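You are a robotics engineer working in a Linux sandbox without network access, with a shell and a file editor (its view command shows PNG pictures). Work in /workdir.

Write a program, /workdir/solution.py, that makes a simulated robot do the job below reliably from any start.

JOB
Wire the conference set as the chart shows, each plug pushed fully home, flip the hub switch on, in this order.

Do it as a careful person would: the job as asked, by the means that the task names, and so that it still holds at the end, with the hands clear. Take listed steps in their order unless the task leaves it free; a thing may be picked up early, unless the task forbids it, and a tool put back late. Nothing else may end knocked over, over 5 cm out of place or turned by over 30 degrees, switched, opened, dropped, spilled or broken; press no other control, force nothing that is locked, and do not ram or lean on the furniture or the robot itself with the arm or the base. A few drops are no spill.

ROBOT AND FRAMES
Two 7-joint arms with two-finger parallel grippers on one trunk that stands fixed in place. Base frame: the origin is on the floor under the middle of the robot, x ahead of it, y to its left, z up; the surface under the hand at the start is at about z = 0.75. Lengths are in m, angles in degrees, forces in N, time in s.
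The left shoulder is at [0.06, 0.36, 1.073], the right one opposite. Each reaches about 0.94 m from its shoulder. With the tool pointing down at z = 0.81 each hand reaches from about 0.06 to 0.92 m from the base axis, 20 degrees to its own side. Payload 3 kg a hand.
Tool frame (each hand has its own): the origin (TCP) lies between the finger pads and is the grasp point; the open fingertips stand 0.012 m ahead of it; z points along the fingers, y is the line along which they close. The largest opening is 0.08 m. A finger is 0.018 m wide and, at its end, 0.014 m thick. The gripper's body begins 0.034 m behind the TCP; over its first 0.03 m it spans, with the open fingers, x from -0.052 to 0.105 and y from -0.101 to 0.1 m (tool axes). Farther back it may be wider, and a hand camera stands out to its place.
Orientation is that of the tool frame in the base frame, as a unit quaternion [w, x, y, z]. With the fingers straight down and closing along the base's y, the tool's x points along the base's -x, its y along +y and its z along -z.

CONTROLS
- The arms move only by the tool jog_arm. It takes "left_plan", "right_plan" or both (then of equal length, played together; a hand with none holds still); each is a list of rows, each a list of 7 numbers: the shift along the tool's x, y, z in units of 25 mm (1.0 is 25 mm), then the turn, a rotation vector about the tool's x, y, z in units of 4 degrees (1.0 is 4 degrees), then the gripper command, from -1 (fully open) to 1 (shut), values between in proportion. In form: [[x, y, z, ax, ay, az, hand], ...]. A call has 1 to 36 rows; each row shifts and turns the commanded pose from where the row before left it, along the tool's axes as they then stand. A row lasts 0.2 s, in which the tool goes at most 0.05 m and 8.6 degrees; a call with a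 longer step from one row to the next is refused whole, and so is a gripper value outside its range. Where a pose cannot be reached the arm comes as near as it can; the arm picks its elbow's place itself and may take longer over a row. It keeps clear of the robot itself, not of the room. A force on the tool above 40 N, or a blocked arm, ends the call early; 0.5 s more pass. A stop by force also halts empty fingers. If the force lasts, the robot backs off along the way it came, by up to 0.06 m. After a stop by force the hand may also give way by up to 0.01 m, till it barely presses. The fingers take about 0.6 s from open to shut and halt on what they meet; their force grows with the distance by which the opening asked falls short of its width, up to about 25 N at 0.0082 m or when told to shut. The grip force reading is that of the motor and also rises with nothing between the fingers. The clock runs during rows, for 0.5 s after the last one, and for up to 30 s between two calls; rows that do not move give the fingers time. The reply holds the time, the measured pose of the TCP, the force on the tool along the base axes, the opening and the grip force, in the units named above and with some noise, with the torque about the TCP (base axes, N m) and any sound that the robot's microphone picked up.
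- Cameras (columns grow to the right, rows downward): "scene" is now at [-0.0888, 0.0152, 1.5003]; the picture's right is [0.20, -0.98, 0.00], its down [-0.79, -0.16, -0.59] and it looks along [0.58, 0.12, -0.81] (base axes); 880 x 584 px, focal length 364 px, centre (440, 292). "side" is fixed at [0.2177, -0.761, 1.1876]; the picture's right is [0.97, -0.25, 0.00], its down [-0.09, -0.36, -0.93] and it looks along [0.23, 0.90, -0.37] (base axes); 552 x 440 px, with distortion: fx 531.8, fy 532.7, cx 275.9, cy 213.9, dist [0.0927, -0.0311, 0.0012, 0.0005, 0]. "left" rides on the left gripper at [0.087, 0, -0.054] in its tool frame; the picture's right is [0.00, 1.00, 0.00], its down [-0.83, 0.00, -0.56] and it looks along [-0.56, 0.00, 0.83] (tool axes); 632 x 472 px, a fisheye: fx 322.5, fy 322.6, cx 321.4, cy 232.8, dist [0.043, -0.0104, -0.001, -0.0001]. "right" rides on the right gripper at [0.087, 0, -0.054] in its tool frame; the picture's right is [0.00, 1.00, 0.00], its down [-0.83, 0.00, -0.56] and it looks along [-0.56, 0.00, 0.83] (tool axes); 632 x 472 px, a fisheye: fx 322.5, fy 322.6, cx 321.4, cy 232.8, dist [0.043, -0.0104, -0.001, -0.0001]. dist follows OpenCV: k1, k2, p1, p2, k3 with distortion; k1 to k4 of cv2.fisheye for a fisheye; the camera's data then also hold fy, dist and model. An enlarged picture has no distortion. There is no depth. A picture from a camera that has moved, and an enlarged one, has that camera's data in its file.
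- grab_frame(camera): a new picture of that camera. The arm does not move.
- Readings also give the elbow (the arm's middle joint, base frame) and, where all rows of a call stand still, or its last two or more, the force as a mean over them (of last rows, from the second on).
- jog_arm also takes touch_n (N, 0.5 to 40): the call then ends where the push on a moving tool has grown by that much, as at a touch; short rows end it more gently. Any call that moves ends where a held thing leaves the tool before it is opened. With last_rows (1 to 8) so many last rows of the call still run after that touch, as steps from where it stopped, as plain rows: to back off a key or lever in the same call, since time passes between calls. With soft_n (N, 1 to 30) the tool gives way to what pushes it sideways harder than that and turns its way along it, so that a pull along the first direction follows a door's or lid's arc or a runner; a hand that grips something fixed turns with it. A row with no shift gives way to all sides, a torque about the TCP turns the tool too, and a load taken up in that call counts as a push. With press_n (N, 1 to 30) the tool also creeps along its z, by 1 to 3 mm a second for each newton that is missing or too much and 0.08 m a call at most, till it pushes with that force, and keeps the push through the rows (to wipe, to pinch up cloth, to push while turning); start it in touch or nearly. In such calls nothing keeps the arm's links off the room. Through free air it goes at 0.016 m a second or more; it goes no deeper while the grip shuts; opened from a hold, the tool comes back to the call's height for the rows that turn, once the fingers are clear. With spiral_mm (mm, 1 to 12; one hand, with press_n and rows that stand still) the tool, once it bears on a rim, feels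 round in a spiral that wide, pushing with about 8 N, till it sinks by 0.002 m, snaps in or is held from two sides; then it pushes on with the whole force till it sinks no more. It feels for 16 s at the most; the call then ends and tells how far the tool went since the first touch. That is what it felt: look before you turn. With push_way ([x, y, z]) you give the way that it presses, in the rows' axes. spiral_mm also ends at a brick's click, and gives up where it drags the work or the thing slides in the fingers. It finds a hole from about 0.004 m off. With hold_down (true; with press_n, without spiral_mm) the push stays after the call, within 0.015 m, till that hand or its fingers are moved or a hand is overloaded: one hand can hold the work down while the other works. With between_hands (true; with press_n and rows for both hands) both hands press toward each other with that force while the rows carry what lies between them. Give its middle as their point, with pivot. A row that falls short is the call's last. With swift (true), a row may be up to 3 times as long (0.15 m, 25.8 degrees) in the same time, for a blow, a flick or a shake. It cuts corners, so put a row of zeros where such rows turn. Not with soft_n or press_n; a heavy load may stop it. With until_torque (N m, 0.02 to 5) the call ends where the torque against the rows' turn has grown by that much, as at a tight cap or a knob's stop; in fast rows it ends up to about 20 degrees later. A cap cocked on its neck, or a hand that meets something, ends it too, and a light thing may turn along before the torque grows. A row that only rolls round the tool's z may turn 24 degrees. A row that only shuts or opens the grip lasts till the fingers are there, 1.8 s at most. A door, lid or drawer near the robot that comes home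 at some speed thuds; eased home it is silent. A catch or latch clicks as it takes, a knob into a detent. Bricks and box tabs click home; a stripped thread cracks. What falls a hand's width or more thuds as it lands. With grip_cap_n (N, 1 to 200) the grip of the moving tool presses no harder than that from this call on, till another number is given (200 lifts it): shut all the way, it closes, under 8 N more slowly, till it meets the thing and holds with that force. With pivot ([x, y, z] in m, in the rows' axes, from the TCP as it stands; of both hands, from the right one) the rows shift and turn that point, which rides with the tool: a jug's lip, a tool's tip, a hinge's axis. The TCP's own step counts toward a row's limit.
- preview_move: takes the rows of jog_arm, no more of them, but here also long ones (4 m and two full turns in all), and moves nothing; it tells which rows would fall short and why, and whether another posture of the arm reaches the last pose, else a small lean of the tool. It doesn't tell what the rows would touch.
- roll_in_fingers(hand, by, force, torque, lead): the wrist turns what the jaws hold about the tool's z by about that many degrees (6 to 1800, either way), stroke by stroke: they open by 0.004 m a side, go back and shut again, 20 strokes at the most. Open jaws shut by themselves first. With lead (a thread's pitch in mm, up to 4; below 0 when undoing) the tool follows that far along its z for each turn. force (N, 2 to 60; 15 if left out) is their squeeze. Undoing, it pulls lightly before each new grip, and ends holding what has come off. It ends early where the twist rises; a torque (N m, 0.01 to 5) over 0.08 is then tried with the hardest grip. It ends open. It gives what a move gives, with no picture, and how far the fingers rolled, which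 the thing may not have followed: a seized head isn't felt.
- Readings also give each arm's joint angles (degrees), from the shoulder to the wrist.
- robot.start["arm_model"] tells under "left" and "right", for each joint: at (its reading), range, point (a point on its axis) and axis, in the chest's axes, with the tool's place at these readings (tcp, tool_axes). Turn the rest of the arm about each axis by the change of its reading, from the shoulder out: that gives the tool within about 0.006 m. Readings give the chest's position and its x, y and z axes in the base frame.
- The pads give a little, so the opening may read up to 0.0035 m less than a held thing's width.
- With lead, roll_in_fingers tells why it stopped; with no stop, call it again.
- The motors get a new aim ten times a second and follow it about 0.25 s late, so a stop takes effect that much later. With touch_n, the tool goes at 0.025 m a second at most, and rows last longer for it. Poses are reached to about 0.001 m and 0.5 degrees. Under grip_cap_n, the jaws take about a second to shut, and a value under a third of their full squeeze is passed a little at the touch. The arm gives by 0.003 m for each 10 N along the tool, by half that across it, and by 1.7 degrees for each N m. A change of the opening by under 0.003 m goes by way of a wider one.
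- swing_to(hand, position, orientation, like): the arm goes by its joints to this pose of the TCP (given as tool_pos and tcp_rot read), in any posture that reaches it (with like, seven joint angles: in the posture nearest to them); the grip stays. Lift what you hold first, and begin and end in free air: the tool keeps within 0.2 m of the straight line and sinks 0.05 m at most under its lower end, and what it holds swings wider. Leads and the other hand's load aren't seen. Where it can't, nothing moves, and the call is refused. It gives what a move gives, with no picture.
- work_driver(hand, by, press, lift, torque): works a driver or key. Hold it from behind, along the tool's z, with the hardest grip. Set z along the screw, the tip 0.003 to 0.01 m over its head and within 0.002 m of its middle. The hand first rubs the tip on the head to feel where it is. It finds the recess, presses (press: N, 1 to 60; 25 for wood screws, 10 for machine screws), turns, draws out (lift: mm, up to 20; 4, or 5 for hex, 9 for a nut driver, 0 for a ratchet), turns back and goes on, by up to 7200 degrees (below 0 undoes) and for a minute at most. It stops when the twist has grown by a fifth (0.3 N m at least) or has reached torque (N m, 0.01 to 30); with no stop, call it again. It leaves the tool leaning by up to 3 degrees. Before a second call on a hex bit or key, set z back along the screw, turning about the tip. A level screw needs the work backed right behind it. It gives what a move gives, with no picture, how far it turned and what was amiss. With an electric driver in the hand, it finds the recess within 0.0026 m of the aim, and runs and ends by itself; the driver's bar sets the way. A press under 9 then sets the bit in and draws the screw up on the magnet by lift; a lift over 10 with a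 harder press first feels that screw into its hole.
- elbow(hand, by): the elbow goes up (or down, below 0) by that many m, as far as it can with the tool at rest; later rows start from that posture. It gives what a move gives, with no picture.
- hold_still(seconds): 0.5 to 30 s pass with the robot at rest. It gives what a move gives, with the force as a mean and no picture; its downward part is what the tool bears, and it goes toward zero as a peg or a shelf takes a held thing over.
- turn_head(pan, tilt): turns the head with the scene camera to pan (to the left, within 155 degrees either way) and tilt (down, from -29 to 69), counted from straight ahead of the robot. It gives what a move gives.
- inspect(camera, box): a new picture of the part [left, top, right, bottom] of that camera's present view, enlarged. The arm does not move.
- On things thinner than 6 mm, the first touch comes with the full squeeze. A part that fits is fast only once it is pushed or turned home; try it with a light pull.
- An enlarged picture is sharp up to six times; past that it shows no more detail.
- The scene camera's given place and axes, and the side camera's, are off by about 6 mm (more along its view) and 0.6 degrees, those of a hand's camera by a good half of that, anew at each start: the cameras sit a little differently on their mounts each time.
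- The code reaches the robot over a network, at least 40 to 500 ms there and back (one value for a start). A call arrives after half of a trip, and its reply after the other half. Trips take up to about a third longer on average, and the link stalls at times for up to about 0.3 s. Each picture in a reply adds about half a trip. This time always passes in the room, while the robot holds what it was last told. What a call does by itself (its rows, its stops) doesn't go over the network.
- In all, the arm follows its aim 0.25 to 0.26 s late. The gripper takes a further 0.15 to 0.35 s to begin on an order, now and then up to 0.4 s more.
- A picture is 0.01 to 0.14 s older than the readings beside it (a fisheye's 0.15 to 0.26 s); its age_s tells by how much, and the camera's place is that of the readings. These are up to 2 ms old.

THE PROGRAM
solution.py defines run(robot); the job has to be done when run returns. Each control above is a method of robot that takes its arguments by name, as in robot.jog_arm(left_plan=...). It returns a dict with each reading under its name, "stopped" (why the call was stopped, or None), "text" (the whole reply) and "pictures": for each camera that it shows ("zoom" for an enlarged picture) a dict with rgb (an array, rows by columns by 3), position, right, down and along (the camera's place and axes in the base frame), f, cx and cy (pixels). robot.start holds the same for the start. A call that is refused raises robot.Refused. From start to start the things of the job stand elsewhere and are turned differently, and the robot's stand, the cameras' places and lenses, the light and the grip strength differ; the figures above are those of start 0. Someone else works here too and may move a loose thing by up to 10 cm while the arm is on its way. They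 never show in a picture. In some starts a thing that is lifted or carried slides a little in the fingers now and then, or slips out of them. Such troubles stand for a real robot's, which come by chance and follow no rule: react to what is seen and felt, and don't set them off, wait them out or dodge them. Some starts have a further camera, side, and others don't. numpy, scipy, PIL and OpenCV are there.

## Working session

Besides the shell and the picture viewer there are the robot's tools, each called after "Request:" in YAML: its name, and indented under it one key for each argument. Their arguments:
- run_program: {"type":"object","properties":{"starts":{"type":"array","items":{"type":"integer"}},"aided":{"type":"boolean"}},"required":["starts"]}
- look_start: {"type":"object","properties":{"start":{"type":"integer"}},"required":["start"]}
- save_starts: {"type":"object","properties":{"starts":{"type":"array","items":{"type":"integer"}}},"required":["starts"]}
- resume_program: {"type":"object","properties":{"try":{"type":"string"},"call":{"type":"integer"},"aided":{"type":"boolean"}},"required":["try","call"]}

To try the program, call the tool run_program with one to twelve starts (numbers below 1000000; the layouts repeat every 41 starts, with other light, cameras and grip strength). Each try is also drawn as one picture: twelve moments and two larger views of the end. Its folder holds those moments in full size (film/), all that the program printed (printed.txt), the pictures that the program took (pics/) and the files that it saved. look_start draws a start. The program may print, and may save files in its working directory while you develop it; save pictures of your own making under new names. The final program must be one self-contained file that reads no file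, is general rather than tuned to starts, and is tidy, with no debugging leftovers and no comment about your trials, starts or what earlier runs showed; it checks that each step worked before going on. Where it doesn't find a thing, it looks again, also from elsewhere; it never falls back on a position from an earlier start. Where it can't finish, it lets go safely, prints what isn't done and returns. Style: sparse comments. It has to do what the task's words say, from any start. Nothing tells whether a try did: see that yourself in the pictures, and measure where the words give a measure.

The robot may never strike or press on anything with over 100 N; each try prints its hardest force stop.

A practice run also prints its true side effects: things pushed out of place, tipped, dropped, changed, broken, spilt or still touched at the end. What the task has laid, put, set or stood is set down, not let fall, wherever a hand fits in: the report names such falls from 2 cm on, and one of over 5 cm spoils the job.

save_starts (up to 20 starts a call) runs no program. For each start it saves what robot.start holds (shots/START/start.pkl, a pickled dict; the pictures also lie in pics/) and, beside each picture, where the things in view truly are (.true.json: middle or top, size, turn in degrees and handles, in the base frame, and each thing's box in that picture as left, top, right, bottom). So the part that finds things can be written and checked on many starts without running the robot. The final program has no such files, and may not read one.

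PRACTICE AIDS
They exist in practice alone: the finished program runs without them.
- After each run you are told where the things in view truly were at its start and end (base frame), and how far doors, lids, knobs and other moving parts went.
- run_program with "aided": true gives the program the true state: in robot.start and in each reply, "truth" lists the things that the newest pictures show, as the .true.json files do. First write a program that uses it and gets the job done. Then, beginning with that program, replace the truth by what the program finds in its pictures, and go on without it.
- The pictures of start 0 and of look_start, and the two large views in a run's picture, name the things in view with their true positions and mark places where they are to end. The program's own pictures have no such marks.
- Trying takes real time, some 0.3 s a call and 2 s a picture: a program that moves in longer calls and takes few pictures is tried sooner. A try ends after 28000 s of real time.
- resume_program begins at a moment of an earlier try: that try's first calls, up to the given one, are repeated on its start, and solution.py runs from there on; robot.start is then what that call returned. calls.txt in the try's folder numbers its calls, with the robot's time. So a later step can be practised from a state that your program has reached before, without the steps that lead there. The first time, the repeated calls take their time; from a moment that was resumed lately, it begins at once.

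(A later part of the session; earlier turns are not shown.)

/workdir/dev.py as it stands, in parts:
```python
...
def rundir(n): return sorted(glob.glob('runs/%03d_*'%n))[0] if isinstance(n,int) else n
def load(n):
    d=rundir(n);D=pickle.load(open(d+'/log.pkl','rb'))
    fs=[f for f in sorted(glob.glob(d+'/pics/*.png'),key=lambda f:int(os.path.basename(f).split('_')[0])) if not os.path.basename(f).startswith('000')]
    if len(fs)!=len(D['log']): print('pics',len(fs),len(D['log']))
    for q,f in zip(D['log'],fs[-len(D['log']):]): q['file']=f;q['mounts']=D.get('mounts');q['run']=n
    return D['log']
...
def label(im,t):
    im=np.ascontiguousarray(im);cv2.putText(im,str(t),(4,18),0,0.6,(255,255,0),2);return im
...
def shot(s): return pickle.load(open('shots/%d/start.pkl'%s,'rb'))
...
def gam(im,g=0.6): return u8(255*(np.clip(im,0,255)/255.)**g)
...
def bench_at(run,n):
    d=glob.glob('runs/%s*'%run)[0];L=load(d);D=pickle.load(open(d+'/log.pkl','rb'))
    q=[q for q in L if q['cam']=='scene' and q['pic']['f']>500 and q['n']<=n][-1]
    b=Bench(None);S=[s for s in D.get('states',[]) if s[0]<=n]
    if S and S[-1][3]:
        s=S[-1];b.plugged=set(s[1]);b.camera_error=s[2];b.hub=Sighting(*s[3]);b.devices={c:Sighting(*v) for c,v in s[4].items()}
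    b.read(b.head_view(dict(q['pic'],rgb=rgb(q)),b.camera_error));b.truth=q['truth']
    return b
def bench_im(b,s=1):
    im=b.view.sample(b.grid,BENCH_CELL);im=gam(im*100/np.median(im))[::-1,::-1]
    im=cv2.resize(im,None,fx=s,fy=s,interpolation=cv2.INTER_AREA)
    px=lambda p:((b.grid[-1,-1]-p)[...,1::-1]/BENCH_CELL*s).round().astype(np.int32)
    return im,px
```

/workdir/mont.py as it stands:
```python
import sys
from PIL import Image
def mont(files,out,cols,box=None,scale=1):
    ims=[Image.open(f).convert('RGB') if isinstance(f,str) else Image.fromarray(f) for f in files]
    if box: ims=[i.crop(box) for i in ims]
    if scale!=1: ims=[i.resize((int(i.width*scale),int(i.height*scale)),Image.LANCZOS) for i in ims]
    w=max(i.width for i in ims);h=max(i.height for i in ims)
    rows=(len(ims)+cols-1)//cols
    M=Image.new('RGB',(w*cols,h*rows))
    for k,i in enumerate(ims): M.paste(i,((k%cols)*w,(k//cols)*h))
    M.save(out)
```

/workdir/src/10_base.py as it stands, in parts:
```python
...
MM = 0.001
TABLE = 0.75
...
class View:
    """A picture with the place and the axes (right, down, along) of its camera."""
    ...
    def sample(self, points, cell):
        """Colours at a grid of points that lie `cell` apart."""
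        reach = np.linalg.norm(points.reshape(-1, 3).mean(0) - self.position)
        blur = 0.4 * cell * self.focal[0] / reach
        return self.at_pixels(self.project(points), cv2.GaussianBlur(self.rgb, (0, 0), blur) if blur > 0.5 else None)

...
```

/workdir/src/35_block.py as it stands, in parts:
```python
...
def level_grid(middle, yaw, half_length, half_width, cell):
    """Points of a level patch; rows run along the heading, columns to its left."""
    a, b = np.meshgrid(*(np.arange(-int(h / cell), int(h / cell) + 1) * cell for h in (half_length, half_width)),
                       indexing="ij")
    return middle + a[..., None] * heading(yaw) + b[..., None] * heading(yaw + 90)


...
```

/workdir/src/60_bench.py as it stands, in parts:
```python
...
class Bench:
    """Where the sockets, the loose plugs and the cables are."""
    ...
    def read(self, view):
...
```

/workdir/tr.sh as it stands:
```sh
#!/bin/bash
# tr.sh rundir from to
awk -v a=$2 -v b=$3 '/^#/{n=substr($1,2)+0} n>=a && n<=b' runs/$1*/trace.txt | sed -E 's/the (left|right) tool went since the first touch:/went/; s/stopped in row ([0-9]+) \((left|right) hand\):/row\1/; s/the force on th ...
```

```bash
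cd /workdir && ./tr.sh 028 40 70; cat src/rec.py; cat dev.py
```

```text
#40 70.5 r let_go [561.9 13.9 789.1] F [-0.3, -0.2, 0.3] w 0.0192 
#41 73.0 r let_go [517.3 14.2 980.8] F [-0.4, -0.5, -0.4] w 0.0192 
#42 75.1 r rest [ 450.2 -337.3 1220. ] F [-0.6, 0.0, 0.2] w 0.0192 [ 1 -30 2 127 1 84 2] e-360 
 > bench 43 plugged 2 empty 7 [2, 2, 0, 2, 2]
 > find_block S([761.9 304. ] 32.5 0.87)
#45 79.5 l fetch_block [ 550.8 362.5 1000.5] F [-0.1, -0.4, 0.6] w 0.0195 
#46 81.4 l sight_block [733.4 363. 930.6] F [-0.3, -0.9, 0.6] w 0.0799 
 > find_block S([759.6 302. ] 32.0 0.88)
#48 85.8 l rake_block [765.5 290.9 830.2] F [-0.8, -0.4, 0.0] w 0.0002 
#49 89.9 l rake_block [765.2 236.1 808.6] F [-0.7, 0.0, 0.2] w 0.0002 
#50 94.3 l rake_block [765.4 321.3 811.4] F [-2.2, -3.5, 2.2] w 0.0002 
#51 95.7 l rake_block [765. 320.8 883.5] F [-0.4, -0.8, -0.3] w 0.0002 
#52 99.2 l sight_block [731.6 363.2 932.2] F [0.5, 0.5, 0.7] w 0.08 
 > find_block S([759.7 371.1] 23.0 0.77)
#54 102.7 l fetch_block [761.2 371.2 828.5] F [0.2, 0.0, 0.3] w 0.08 
#55 105.0 l fetch_block [760.8 371.4 801.5] F [0.1, -1.1, -0.4] w 0.08 
#56 106.8 l fetch_block [760.8 372.2 801.6] F [-0.3, 1.4, 0.4] w 0.0752 
#57 113.3 l carry_block [549.8 405.8 853.4] F [-0.2, 0.7, -6.6] w 0.0752 row29 LIMIT 40 N 
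#58 114.5 l carry_block [549.8 405.9 853.4] F [-0.4, 0.3, -7.3] w 0.0752 touch
#59 115.8 l carry_block [550.3 407.6 853.3] F [0.4, 3.0, -1.1] w 0.08 
#60 117.3 l carry_block [517. 409.7 853.5] F [0.8, 7.6, 11.2] w 0.0783 
#61 119.0 l carry_block [514.6 407.7 846.9] F [-0.1, -0.2, -0.3] w 0.0 
#62 122.4 l carry_block [577. 408.1 846.5] F [-0.2, -0.1, 0.4] w 0.0 
#63 124.0 l carry_block [577. 408.1 846.6] F [-0.7, 0.6, -0.1] w 0.08 
#64 125.4 l carry_block [546.9 408.8 877.3] F [-0.6, 0.2, 0.4] w 0.08 
 > fetch_block None
#65 126.7 l rise [546.3 408.2 980.7] F [-0.2, 0.8, -0.2] w 0.08 
#66 128.9 l rest [ 450. 363.3 1220.3] F [0.7, -0.3, -0.4] w 0.08 [ -1 -31 1 127 0 83 -1] e358 
 > bench 67 plugged 2 empty 7 [2, 2, 0, 2, 2]
 > best_grip black hub Grip(l [470. 182.] yaw 7 p0 roll 0 style (False, 0, 0) hold [-18. 0. 6.3])
#68 132.8 l hover [470.1 182.1 979.9] F [0.1, 0.2, -0.2] w 0.08 [ 22 -10 1 144 0 45 30] e346 [ 23 -10 0 144 0 45 30]
#69 134.3 l hover [469.1 181.9 842. ] F [0.4, -0.2, -0.5] w 0.0221 [ 22 10 2 148 -1 23 31] e308 
 > fit_plug black S([473.2 182. ] 5.0 0.57)
 > best_grip black hub Grip(l [469. 182.] yaw 5 p0 roll 0 style (False, 0, 0) hold [-18. 0. 6.3])


import pickle, time, sys, traceback
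np.set_printoptions(precision=4,suppress=True,linewidth=200)
LIMIT_S=1000;LIMIT_BAD=4
class Abort(Exception): pass
class Rec:
    def __init__(s,robot):
        s.r=robot;s.start=robot.start;s.Refused=robot.Refused;s.last=robot.start;s.log=[];s.n=0;s.t0=time.time();s.moves=[];s.out=open('trace.txt','w');s.states=[];s.grip=None;s.bad=0
    def note(s,*a): print(*a,file=s.out,flush=True)
    def __getattr__(s,name):
        def f(**kw):
            fr=sys._getframe(1);tag='';col=''
            while fr:
                if isinstance(fr.f_locals.get('self'),Job):
                    if not tag and fr.f_code.co_name!='w': tag=fr.f_code.co_name
                    if not col and fr.f_code.co_name in('wire_lead','press_home','is_home'): col=fr.f_locals['colour']
                fr=fr.f_back
            if s.last['clock']-s.start['clock']>LIMIT_S or s.bad>=LIMIT_BAD: raise Abort()
            try: r=getattr(s.r,name)(**kw);s.n+=1
            except s.Refused as e: s.note('   > refused',name,e);print('REFUSED',s.n,name,str(e)[:100]);raise
            if 'clock' in r and 'left_tool_pos' in r:
                s.last=r;s.moves.append((s.n,name,kw,{k:v for k,v in r.items() if k not in('pictures','truth')}))
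                if name in('jog_arm','swing_to'):
                    h=kw.get('hand') or ('left' if 'left_plan' in kw else 'right')
                    extra=[l[:150] for l in r['text'].split('\n') if not l.startswith(('left_','right_','chest','head','clock','stops so','left joints','right joints'))]
                    extra=[('touch' if 'as much as was asked' in l else l) for l in extra]
                    s.note('#%d'%s.n,r['clock'],h[0],tag,(np.array(r[h+'_tool_pos'])*1000).round(1),'F',r[h+'_wrist_force'],'w',r[h+'_opening'],'%s e%d'%(np.round(r[h+'_joint angles']).astype(int),r[h+'_elbow'][1]*1000) if tag in('rest','sight_socket','hover','wire_end','') or 'press_n' in kw else '',np.round(kw['like']).astype(int) if tag=='hover' and 'like' in kw else '',*extra)
                    if tag=='press_home' and 'snap' in r['text']: print('[RESNAP',s.n,col,end='] ')
                    if r['stopped'] and 'touch' not in extra and 'press_n' not in kw: print('[STOP',s.n,tag,r['stopped'][31:76].replace('the force on the tool passed its',''),end='] ');s.bad+=0.5*('held' not in r['stopped'])
            for c,p in r.get('pictures',{}).items():
                s.log.append(dict(n=s.n,cam=kw.get('camera'),tag=tag+' '+col,pic={k:v for k,v in p.items() if k!='rgb'},truth=r.get('truth'),grip=s.grip,read={k:v for k,v in s.last.items() if k not in('pictures','truth','text','arm_model')}))
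            return r
        return f
def brief(x):
    if isinstance(x,Grip): return 'Grip(%s %s yaw %.0f p%d roll %.0f style %s hold %s)'%(x.arm.side[0],(x.place[:2]*1000).round(),np.degrees(np.arctan2(-x.axes[0,1],x.axes[1,1])),x.pitch,np.degrees(x.axes[2,1]),x.style,None if x.hold is None else (x.hold*1000).round(1))
    if isinstance(x,Tow): return 'Tow(%s %s)'%(x.arm.side[0],[(*(p*1000).round().astype(int).tolist(),round(bearing(-a[:,0]))) for p,a in x.draw+x.lay[-1:]])
    if isinstance(x,Sighting): return 'S(%s %.1f %.2f)'%((x.point[:2]*1000).round(1),x.yaw,x.score)
    return str(x)[:100]
REC=None
def traced(f):
    def w(*a,**k):
        r=f(*a,**k);REC.note('   >',f.__name__,*[x for x in a if isinstance(x,str)],brief(r))
        if f.__name__=='pick_up':
            REC.bad+=0.7*(r is None);REC.grip=r and tuple(r._replace(arm=r.arm.side,socket=r.socket and tuple(r.socket)))
            print('%d:%s%s'%(REC.n,a[1][:3],'-' if r is None else '~relay' if r.socket is None else ''),end=' ')
        if f.__name__=='fit_seated_plug': print('%s%.0f/'%(a[1][:3],r.score*100),end='')
        if f.__name__=='fit_front': print('none' if r is None else '%.1f'%((r.point-a[1].point)[0]*1000),end=' ')
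        if f.__name__=='press_home': REC.bad+=1.0*(not r)
        if f.__name__=='pin_is_in': print('.',end='')
        if f.__name__=='push_in': print('in' if r else 'FAIL',end=' | ');REC.bad+=0.6*(not r)
        if f.__name__=='pull_out': print('%d:pull-%s%s'%(REC.n,a[1][:3],'' if r else '-FAIL'),end=' ');REC.bad+=0.3*(not r)
        if f.__name__ in('push_by_boot','lay_down','fetch_block','hoist','press_home'): print(f.__name__,end=' ')
        return r
    return w
for _n in ('best_grip','fit_plug','fit_seated_plug','fit_front','find_socket','best_tow','fit_cable','boot_grip','find_slider','find_block'): globals()[_n]=traced(globals()[_n])
for _n in ('pick_up','push_in','pull_out','press_home','pin_is_in','push_by_boot','lay_down','fetch_block','hoist'): setattr(Job,_n,traced(getattr(Job,_n)))
_look=Bench.look
def _l(b):
    _look(b);REC.note('   > bench',REC.n,'plugged',len(b.plugged),'empty',len(b.empty),{c:[brief(p) for p in b.loose[c]] for c in KINDS if b.loose[c]} if 0 else [len(b.loose[c]) for c in KINDS])
    REC.states.append((REC.n,set(b.plugged),b.camera_error,b.hub and tuple(b.hub),{c:tuple(s) for c,s in b.devices.items()}))
Bench.look=_l
def run(robot):
    global REC
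    REC=Rec(robot);job=Job(REC)
    try:
        dev_work(job) if 'dev_work' in globals() else job.work()
        job.finish();job.report()
    except Abort: print('ABORT')
    except Exception: traceback.print_exc(file=sys.stdout)
    pickle.dump(dict(log=REC.log,moves=REC.moves,states=REC.states,mounts={a.side:a.mount for a in job.arms}),open('log.pkl','wb'));print('clock',REC.last['clock'],'calls',REC.n)
import pickle,time,glob,os,sys,json
from PIL import Image
from mont import mont
for f in sorted(glob.glob('src/[0-9]*.py')): exec(compile(open(f).read(),f,'exec'))
np.set_printoptions(precision=4,suppress=True,linewidth=200)
def rundir(n): return sorted(glob.glob('runs/%03d_*'%n))[0] if isinstance(n,int) else n
def load(n):
    d=rundir(n);D=pickle.load(open(d+'/log.pkl','rb'))
    fs=[f for f in sorted(glob.glob(d+'/pics/*.png'),key=lambda f:int(os.path.basename(f).split('_')[0])) if not os.path.basename(f).startswith('000')]
    if len(fs)!=len(D['log']): print('pics',len(fs),len(D['log']))
    for q,f in zip(D['log'],fs[-len(D['log']):]): q['file']=f;q['mounts']=D.get('mounts');q['run']=n
    return D['log']
def rgb(q): return np.array(Image.open(q['file']).convert('RGB'))
def view(q):
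    p=dict(q['pic'],rgb=rgb(q));h=q['cam']
    if h not in('left','right'): return View(p)
    R=View(p).axes@MOUNT_AXES.T;m=q['mounts'][h]
    return View(p,np.array(q['read'][h+'_tool_pos'])+R@m[0],R@m[1])
def label(im,t):
    im=np.ascontiguousarray(im);cv2.putText(im,str(t),(4,18),0,0.6,(255,255,0),2);return im
def show(Q,cols=4,scale=0.7,out='v/a.png'):
    mont([label(rgb(q),'%s %s'%(q['n'],q['tag'])) for q in Q],out,cols,scale=scale)
def shot(s): return pickle.load(open('shots/%d/start.pkl'%s,'rb'))
def start_view(S,h):
    p=S['pictures'][h];m=fit_mount(p,S[h+'_opening']) or (MOUNT_PLACE,MOUNT_AXES)
    R=View(p).axes@MOUNT_AXES.T
    return View(p,np.array(S[h+'_tool_pos'])+R@m[0],R@m[1])
def u8(im,g=1): return np.ascontiguousarray(np.clip(im*g,0,255).astype(np.uint8))
def true_plugs(T,c):
    out=[]
    for t in T or []:
        if t['name']==c+' plug':
            yaw=wrap(t['yaw']+90);k=KINDS[c]
            out.append(Sighting(np.array(t['centre'])-(k.pin-9)/2*MM*heading(yaw),yaw,t.get('tilt')))
    return out
def fake_arm(q):
    h=q['cam'];a=Arm.__new__(Arm);a.side=h;a.reply=q['read'];a.mount=q['mounts'][h];return a
def view(q):
    p=dict(q['pic'],rgb=rgb(q))
    return fake_arm(q).view_of(p) if q['cam'] in('left','right') else View(p)
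def gam(im,g=0.6): return u8(255*(np.clip(im,0,255)/255.)**g)
def shim(sh): return u8(np.stack([sh['white']+sh['red']+0.6*sh['black'],sh['white']+sh['green']+0.6*sh['black'],sh['white']+sh['blue']],-1)[::-1,::-1],255)
def scenes(r,lo=0,hi=9999,cols=3,w=500,out='v/a.png',tags=('look','prepare')):
    Q=[q for q in load(r) if q['cam']=='scene' and q['pic']['f']>500 and lo<=q['n']<=hi]
    mont([label(cv2.resize(gam(rgb(q)),None,fx=w/rgb(q).shape[1],fy=w/rgb(q).shape[1],interpolation=cv2.INTER_AREA)[int(w*0.1):],'%s %s'%(q['n'],q['tag'])) for q in Q],out,cols)
def bench_at(run,n):
    d=glob.glob('runs/%s*'%run)[0];L=load(d);D=pickle.load(open(d+'/log.pkl','rb'))
    q=[q for q in L if q['cam']=='scene' and q['pic']['f']>500 and q['n']<=n][-1]
    b=Bench(None);S=[s for s in D.get('states',[]) if s[0]<=n]
    if S and S[-1][3]:
        s=S[-1];b.plugged=set(s[1]);b.camera_error=s[2];b.hub=Sighting(*s[3]);b.devices={c:Sighting(*v) for c,v in s[4].items()}
    b.read(b.head_view(dict(q['pic'],rgb=rgb(q)),b.camera_error));b.truth=q['truth']
    return b
def bench_im(b,s=1):
    im=b.view.sample(b.grid,BENCH_CELL);im=gam(im*100/np.median(im))[::-1,::-1]
    im=cv2.resize(im,None,fx=s,fy=s,interpolation=cv2.INTER_AREA)
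    px=lambda p:((b.grid[-1,-1]-p)[...,1::-1]/BENCH_CELL*s).round().astype(np.int32)
    return im,px
```

```bash
cd /workdir && ls runs/028*/ && ls runs/028*/film && cat src/35_block.py && python - <<'E'
import json,glob,pickle
import numpy as np
for s in range(20):
    fs=glob.glob('shots/%d/**/*.true.json'%s,recursive=True)
    T={}
    for f in fs:
        J=json.load(open(f))
        J=J['things'] if isinstance(J,dict) and 'things' in J else J
        for t in J: T.setdefault(t['name'],t)
    if s==0: print(T.keys())
    h=T['hub']['centre'][1] if 'hub' in T else None
    print(s,round(h,3),{k[:9]:(round(t['centre'][0],3),round(t['centre'][1]-h,3),round(t.get('yaw',0))) for k,t in T.items() if 'centre' in t and ('power' in k or 'camera' in k or 'micro' in k or 'speaker' in k)})
E
```

```text
calls.txt
film
film.png
log.pkl
pics
printed.txt
solution.py
trace.txt
00_0s.png
01_39s.png
02_75s.png
03_113s.png
04_164s.png
05_237s.png
06_293s.png
07_408s.png
08_560s.png
09_693s.png
10_810s.png
11_941s.png

BLOCK_SIZE = np.array([88, 76, 56]) * MM
BLOCK_SLOT = 0.39


def level_grid(middle, yaw, half_length, half_width, cell):
    """Points of a level patch; rows run along the heading, columns to its left."""
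    a, b = np.meshgrid(*(np.arange(-int(h / cell), int(h / cell) + 1) * cell for h in (half_length, half_width)),
                       indexing="ij")
    return middle + a[..., None] * heading(yaw) + b[..., None] * heading(yaw + 90)


def block_template(cell):
    """The power block's top: a light label with a title, the voltage and small print."""
    a, b, _ = np.moveaxis(level_grid(np.zeros(3), 0, 0.040, 0.034, cell), -1, 0) / MM
    patches = [(0, 0, 30, 27.5, 0.35), (20.5, 0, 2.2, 22, -0.35), (5.5, 12, 4, 11, -0.3), (-15.5, 1.5, 8.5, 21.5, -0.1)]
    return sum(tone * (0.5 - 0.5 * np.tanh(box_distance(a - at_a, b - at_b, half_a, half_b, 0) * MM / cell))
               for at_a, at_b, half_a, half_b, tone in patches).astype(np.float32)


def edges(grey, blur):
    return np.tanh(np.stack([ndimage.gaussian_filter(grey, blur, order=o, mode="nearest") for o in ((1, 0), (0, 1))],
                            -1) * blur * 10)


def find_block(view, middle, reach, yaws):
    """Middle of the power block's top, its heading and how well it matches."""
    best = Sighting(middle, 0.0, -1.0)
    for cell in (2 * MM, 0.5 * MM):
        template, best = edges(block_template(cell), 2 * MM / cell), best._replace(score=-1.0)
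        rows, columns = (n // 2 for n in template.shape[:2])
        for yaw in yaws:
            grid = level_grid(middle, yaw, reach + 0.04, reach + 0.034, cell)
            image = edges(tones(view.sample(grid, 3 * MM))[..., 0], 2 * MM / cell)
            gain = cv2.matchTemplate(image, template, cv2.TM_CCOEFF) / (template.var() * template.size)
            score = cv2.matchTemplate(image, template, cv2.TM_CCOEFF_NORMED) * np.clip(gain / 0.4, 0, 1)
            i, j = np.unravel_index(score.argmax(), score.shape)
            if score[i, j] > best.score:
                best = Sighting(grid[i + rows, j + columns], yaw, float(score[i, j]))
        middle, reach, yaws = best.point, 5 * MM, best.yaw + np.arange(-5, 5.1, 0.5)
    return best
dict_keys(['black lead', 'black plug', 'white lead', 'white plug', 'red lead', 'red plug', 'blue lead', 'blue plug', 'green lead', 'green plug', 'hub switch'])Traceback (most recent call last):
  File "<stdin>", line 12, in <module>
TypeError: type NoneType doesn't define __round__ method
```

```bash
cd /workdir && python - <<'E'
from dev import *
d=rundir(28)
ims=[np.array(Image.open(d+'/film/'+f).convert('RGB')) for f in ('02_75s.png','03_113s.png')]
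print(ims[0].shape)
mont(ims,'v/a.png',2)
for n in (43,67):
    b=bench_at('028',n);print(n,b.hub,{c:(s.point.round(3),round(s.yaw)) for c,s in b.devices.items()})
E
```

```text
(400, 640, 3)
43 Sighting(point=array([0.5848, 0.0135, 0.782 ]), yaw=np.float64(-2.4237318579946567), score=np.float64(0.9735482078193919)) {'white': (array([0.576, 0.308, 0.782]), 9), 'red': (array([0.593, 0.173, 0.782]), 1), 'blue': (array([ 0.59 , -0.172,  0.782]), -3), 'green': (array([ 0.584, -0.314,  0.782]), 4)}
67 Sighting(point=array([0.5846, 0.0135, 0.782 ]), yaw=np.float64(-2.2964730166838727), score=np.float64(0.9736781551242653)) {'white': (array([0.576, 0.308, 0.782]), 9), 'red': (array([0.593, 0.173, 0.782]), 1), 'blue': (array([ 0.59 , -0.172,  0.782]), -3), 'green': (array([ 0.584, -0.314,  0.782]), 3), 'black': (array([0.486, 0.408, 0.782]), -10)}
```

View /workdir/v/a.png

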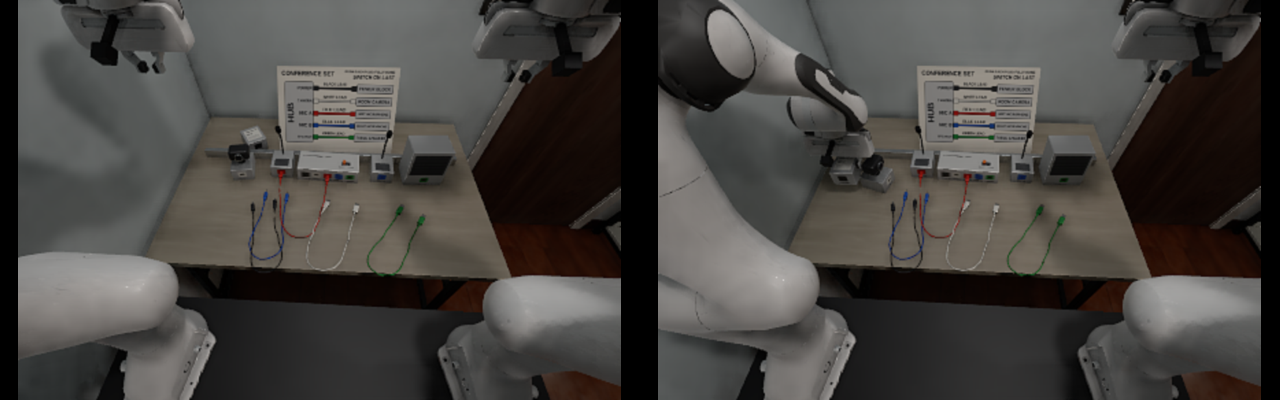

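```bash
cd /workdir && python - <<'E'
from dev import *
L=load(28)
ns=[q['n'] for q in L if q['cam']=='scene' and q['pic']['f']>500]
print(ns)
ims=[]
for n in ns[:6]+ns[-6:]:
    b=bench_at('028',n);im,px=bench_im(b,1.0);ims.append(label(im[:,40:560],n))
mont(ims,'v/a.png',3)
E
cat runs/028*/printed.txt
```

```text
[9, 27, 43, 67, 83, 106, 125, 145, 160, 180, 200, 214, 234, 248, 268, 284, 302, 316, 330, 345, 360, 361, 362, 385, 436, 437]
19:red in | 35:red in | [STOP 57 carry_block  limit at 40 ] fetch_block 75:bla in | 90:bla .in | push_by_boot [STOP 112 set_fingers  limit at 40 ] 121:pull-whi 133:whi lay_down 152:whi in | 168:whi lay_down 188:whi lay_down 207:whi~relay lay_down 222:whi lay_down 241:whi~relay lay_down 256:whi lay_down 276:whi~relay lay_down 291:whi lay_down 309:whi~relay lay_down 323:gre~relay lay_down 337:gre in | 352:gre in | 360:pull-blu-FAIL 361:pull-blu-FAIL 370:blu hoist in | 392:blu .FAIL | ...in | [STOP 423 push_by_boot  the arm was blocked (hand on something outsi] push_by_boot blu60/none press_home bla42/0.5 red89/0.4 bla31/-0.7 whi83/0.3 red89/0.3 blu45/none press_home ABORT
clock 941.3 calls 458
```

View /workdir/v/a.png

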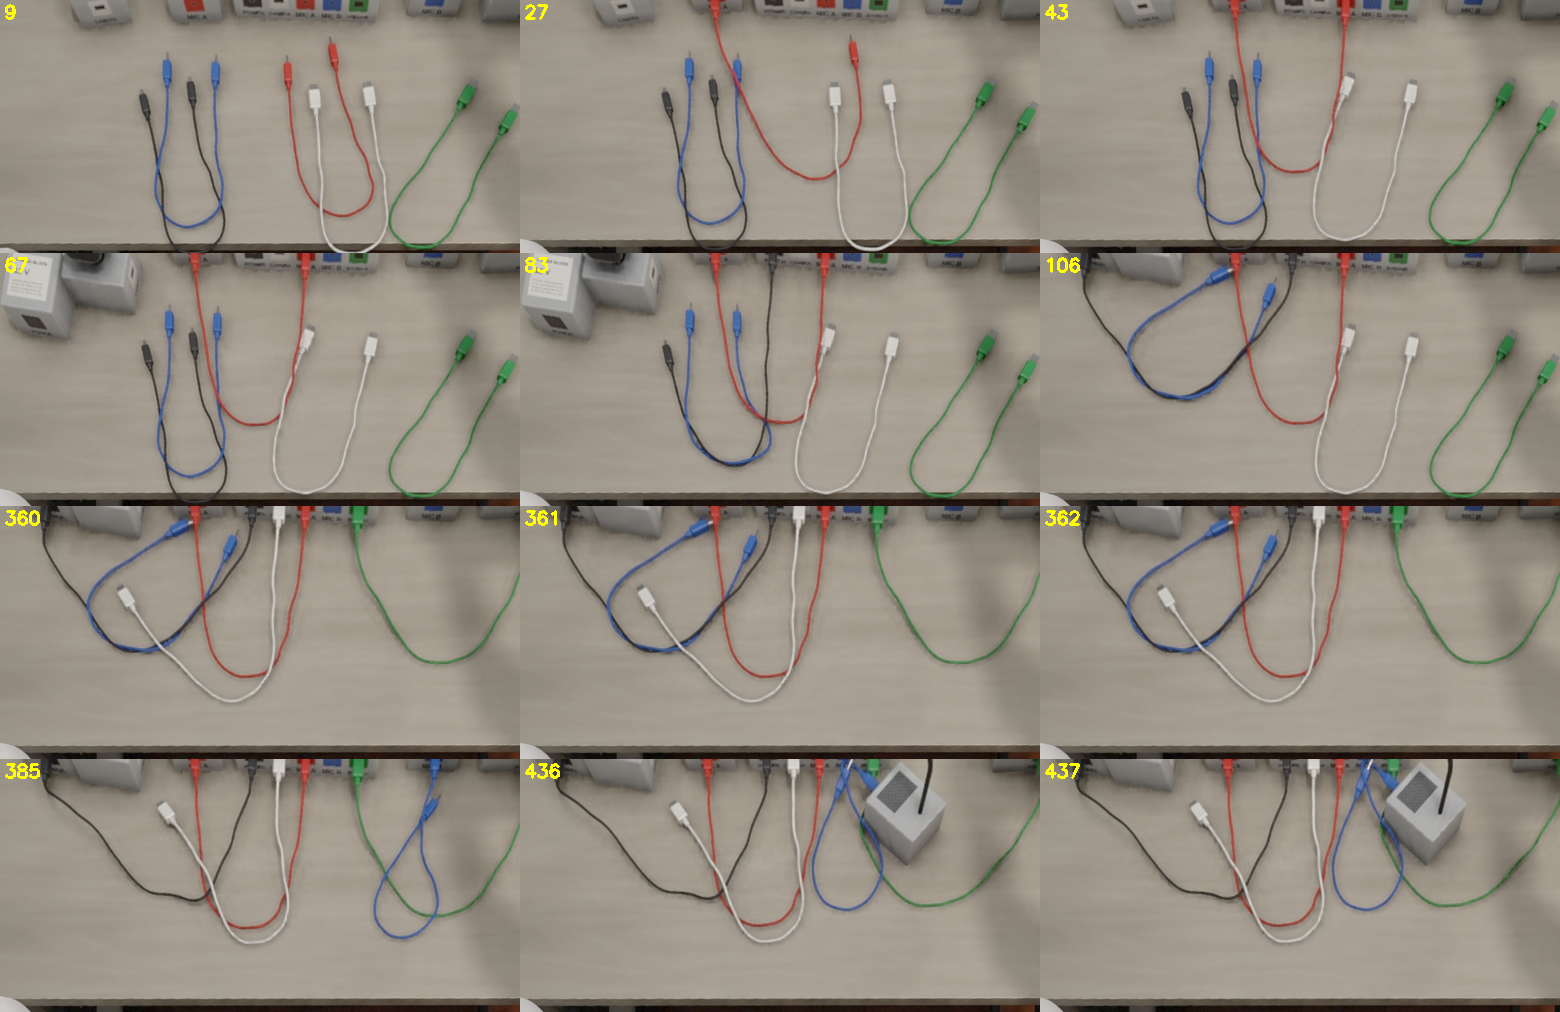

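```bash
cd /workdir && cat t2.py | head -40; cat t7.py | head -50
```

```text
exec(open('dev.py').read())
S=shot(2)
class FR: start=S
def mkbench(mid=0.013,x=0.59):
    b=Bench(None);b.hub=Sighting(np.array([x,mid,0.782]),0,1)
    for c,y in dict(black=.39,white=.29,red=.18,blue=-.17,green=-.31).items(): b.devices[c]=Sighting(np.array([x,mid+y,0.782]),0,1)
    b.lines={c:np.empty((0,3)) for c in KINDS}
    return b
arms=[Arm(FR,'left'),Arm(FR,'right')]
if __name__=='__main__':
  for c,end,pts in (('green','device',product((0.40,0.44,0.5),(-0.35,-0.25,-0.15))),('white','device',product((0.40,0.52),(-0.2,-0.05,0.1))),('green','hub',product((0.40,0.52),(-0.3,))),('blue','device',product((0.40,0.52),(0.3,0.1)))):
    for x,y in pts:
        o=[];t=time.time()
        for yaw in (-35,-10,10,35):
            b=mkbench();g=best_grip(b,arms,c,Sighting(np.array([x,y,0.756]),yaw,1),end,Counter())
            o.append('None' if g is None else '%s p%d t%d %s %.2f %s'%(g.arm.side[0],g.pitch,g.style[3],'S' if g.socket else 'tow' if g.hold is None else 'relay',g.arm.linkage.ease(g.posture,route(b,g),0.53),g.posture[[0,2,4,5]].round().astype(int)))
        print(c,end,x,y,*o,'%.1fs'%(time.time()-t),sep=' | ')
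exec(open('t2.py').read().split("if __name__")[0])
ims=[]
for run,n,c in (('022',128,'white'),('022',153,'white'),('022',241,'blue'),('022',128,'blue'),('022',47,'blue'),('022',189,'white'),('022',224,'green'),('018',9999,'blue')):
    b=bench_at(run,n);t=time.time();tow=best_tow(b,arms,c,[])
    im,px=bench_im(b,0.9)
    cv2.polylines(im,[px(b.lines[c])],False,(255,0,255),1)
    print(run,n,c,'%.1fs'%(time.time()-t),len(list(cable_grips(b,c,[]))),tow and (tow.arm.side,[(*(p*1000).round().astype(int).tolist(),round(bearing(-a[:,0]))) for p,a in tow.draw+tow.lay[1:2]+tow.lay[-1:]]))
    if tow:
        cv2.polylines(im,[px(np.array([p for p,_ in tow.draw]))],False,(255,255,0),1);cv2.polylines(im,[px(np.array([p for p,_ in tow.lay]))],False,(0,255,255),2)
    elif b.loose[c]:
        for end,plug in pairings(b,c):
            g=best_grip(b,arms,c,plug,end,Counter())
            if g:
                g.arm.aim=g.place;d,l=hoist_paths(b,g);print(g.arm.side,g.pitch,[(p*1000).round() for p,_ in d+l],g.arm.linkage.ease(g.posture,from_above(d+l),b.wall))
                cv2.polylines(im,[px(np.array([p for p,_ in d+l]))],False,(0,255,0),2)
    ims.append(label(im,(run,n,c)))
mont(ims,'v/a.png',3)
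```

```bash
cd /workdir && cat >> dev.py <<'E'
def bench_shot(s):
    S=shot(s);b=Bench(None);b.read(View(S['pictures']['scene']));return b
E
python - <<'E'
from dev import *
ims=[]
for s in range(20):
    S=shot(s);v=View(S['pictures']['scene'])
    T=json.load(open(glob.glob('shots/%d/**/*scene*.true.json'%s,recursive=True)[0]));T=T['things'] if isinstance(T,dict) else T
    sw=[t for t in T if t['name']=='hub switch'];mid=(sw[0].get('centre') or sw[0].get('top'))[1]+0.054 if sw else 0.05
    g=level_grid(np.array([0.42,mid,TABLE+6*MM]),0,0.19,0.52,2.7*MM)
    im=v.sample(g,2*MM);im=gam(im*100/np.median(im))[::-1,::-1];ims.append(label(im,s))
mont(ims,'v/a.png',4)
E
```

```text
(no output)
```

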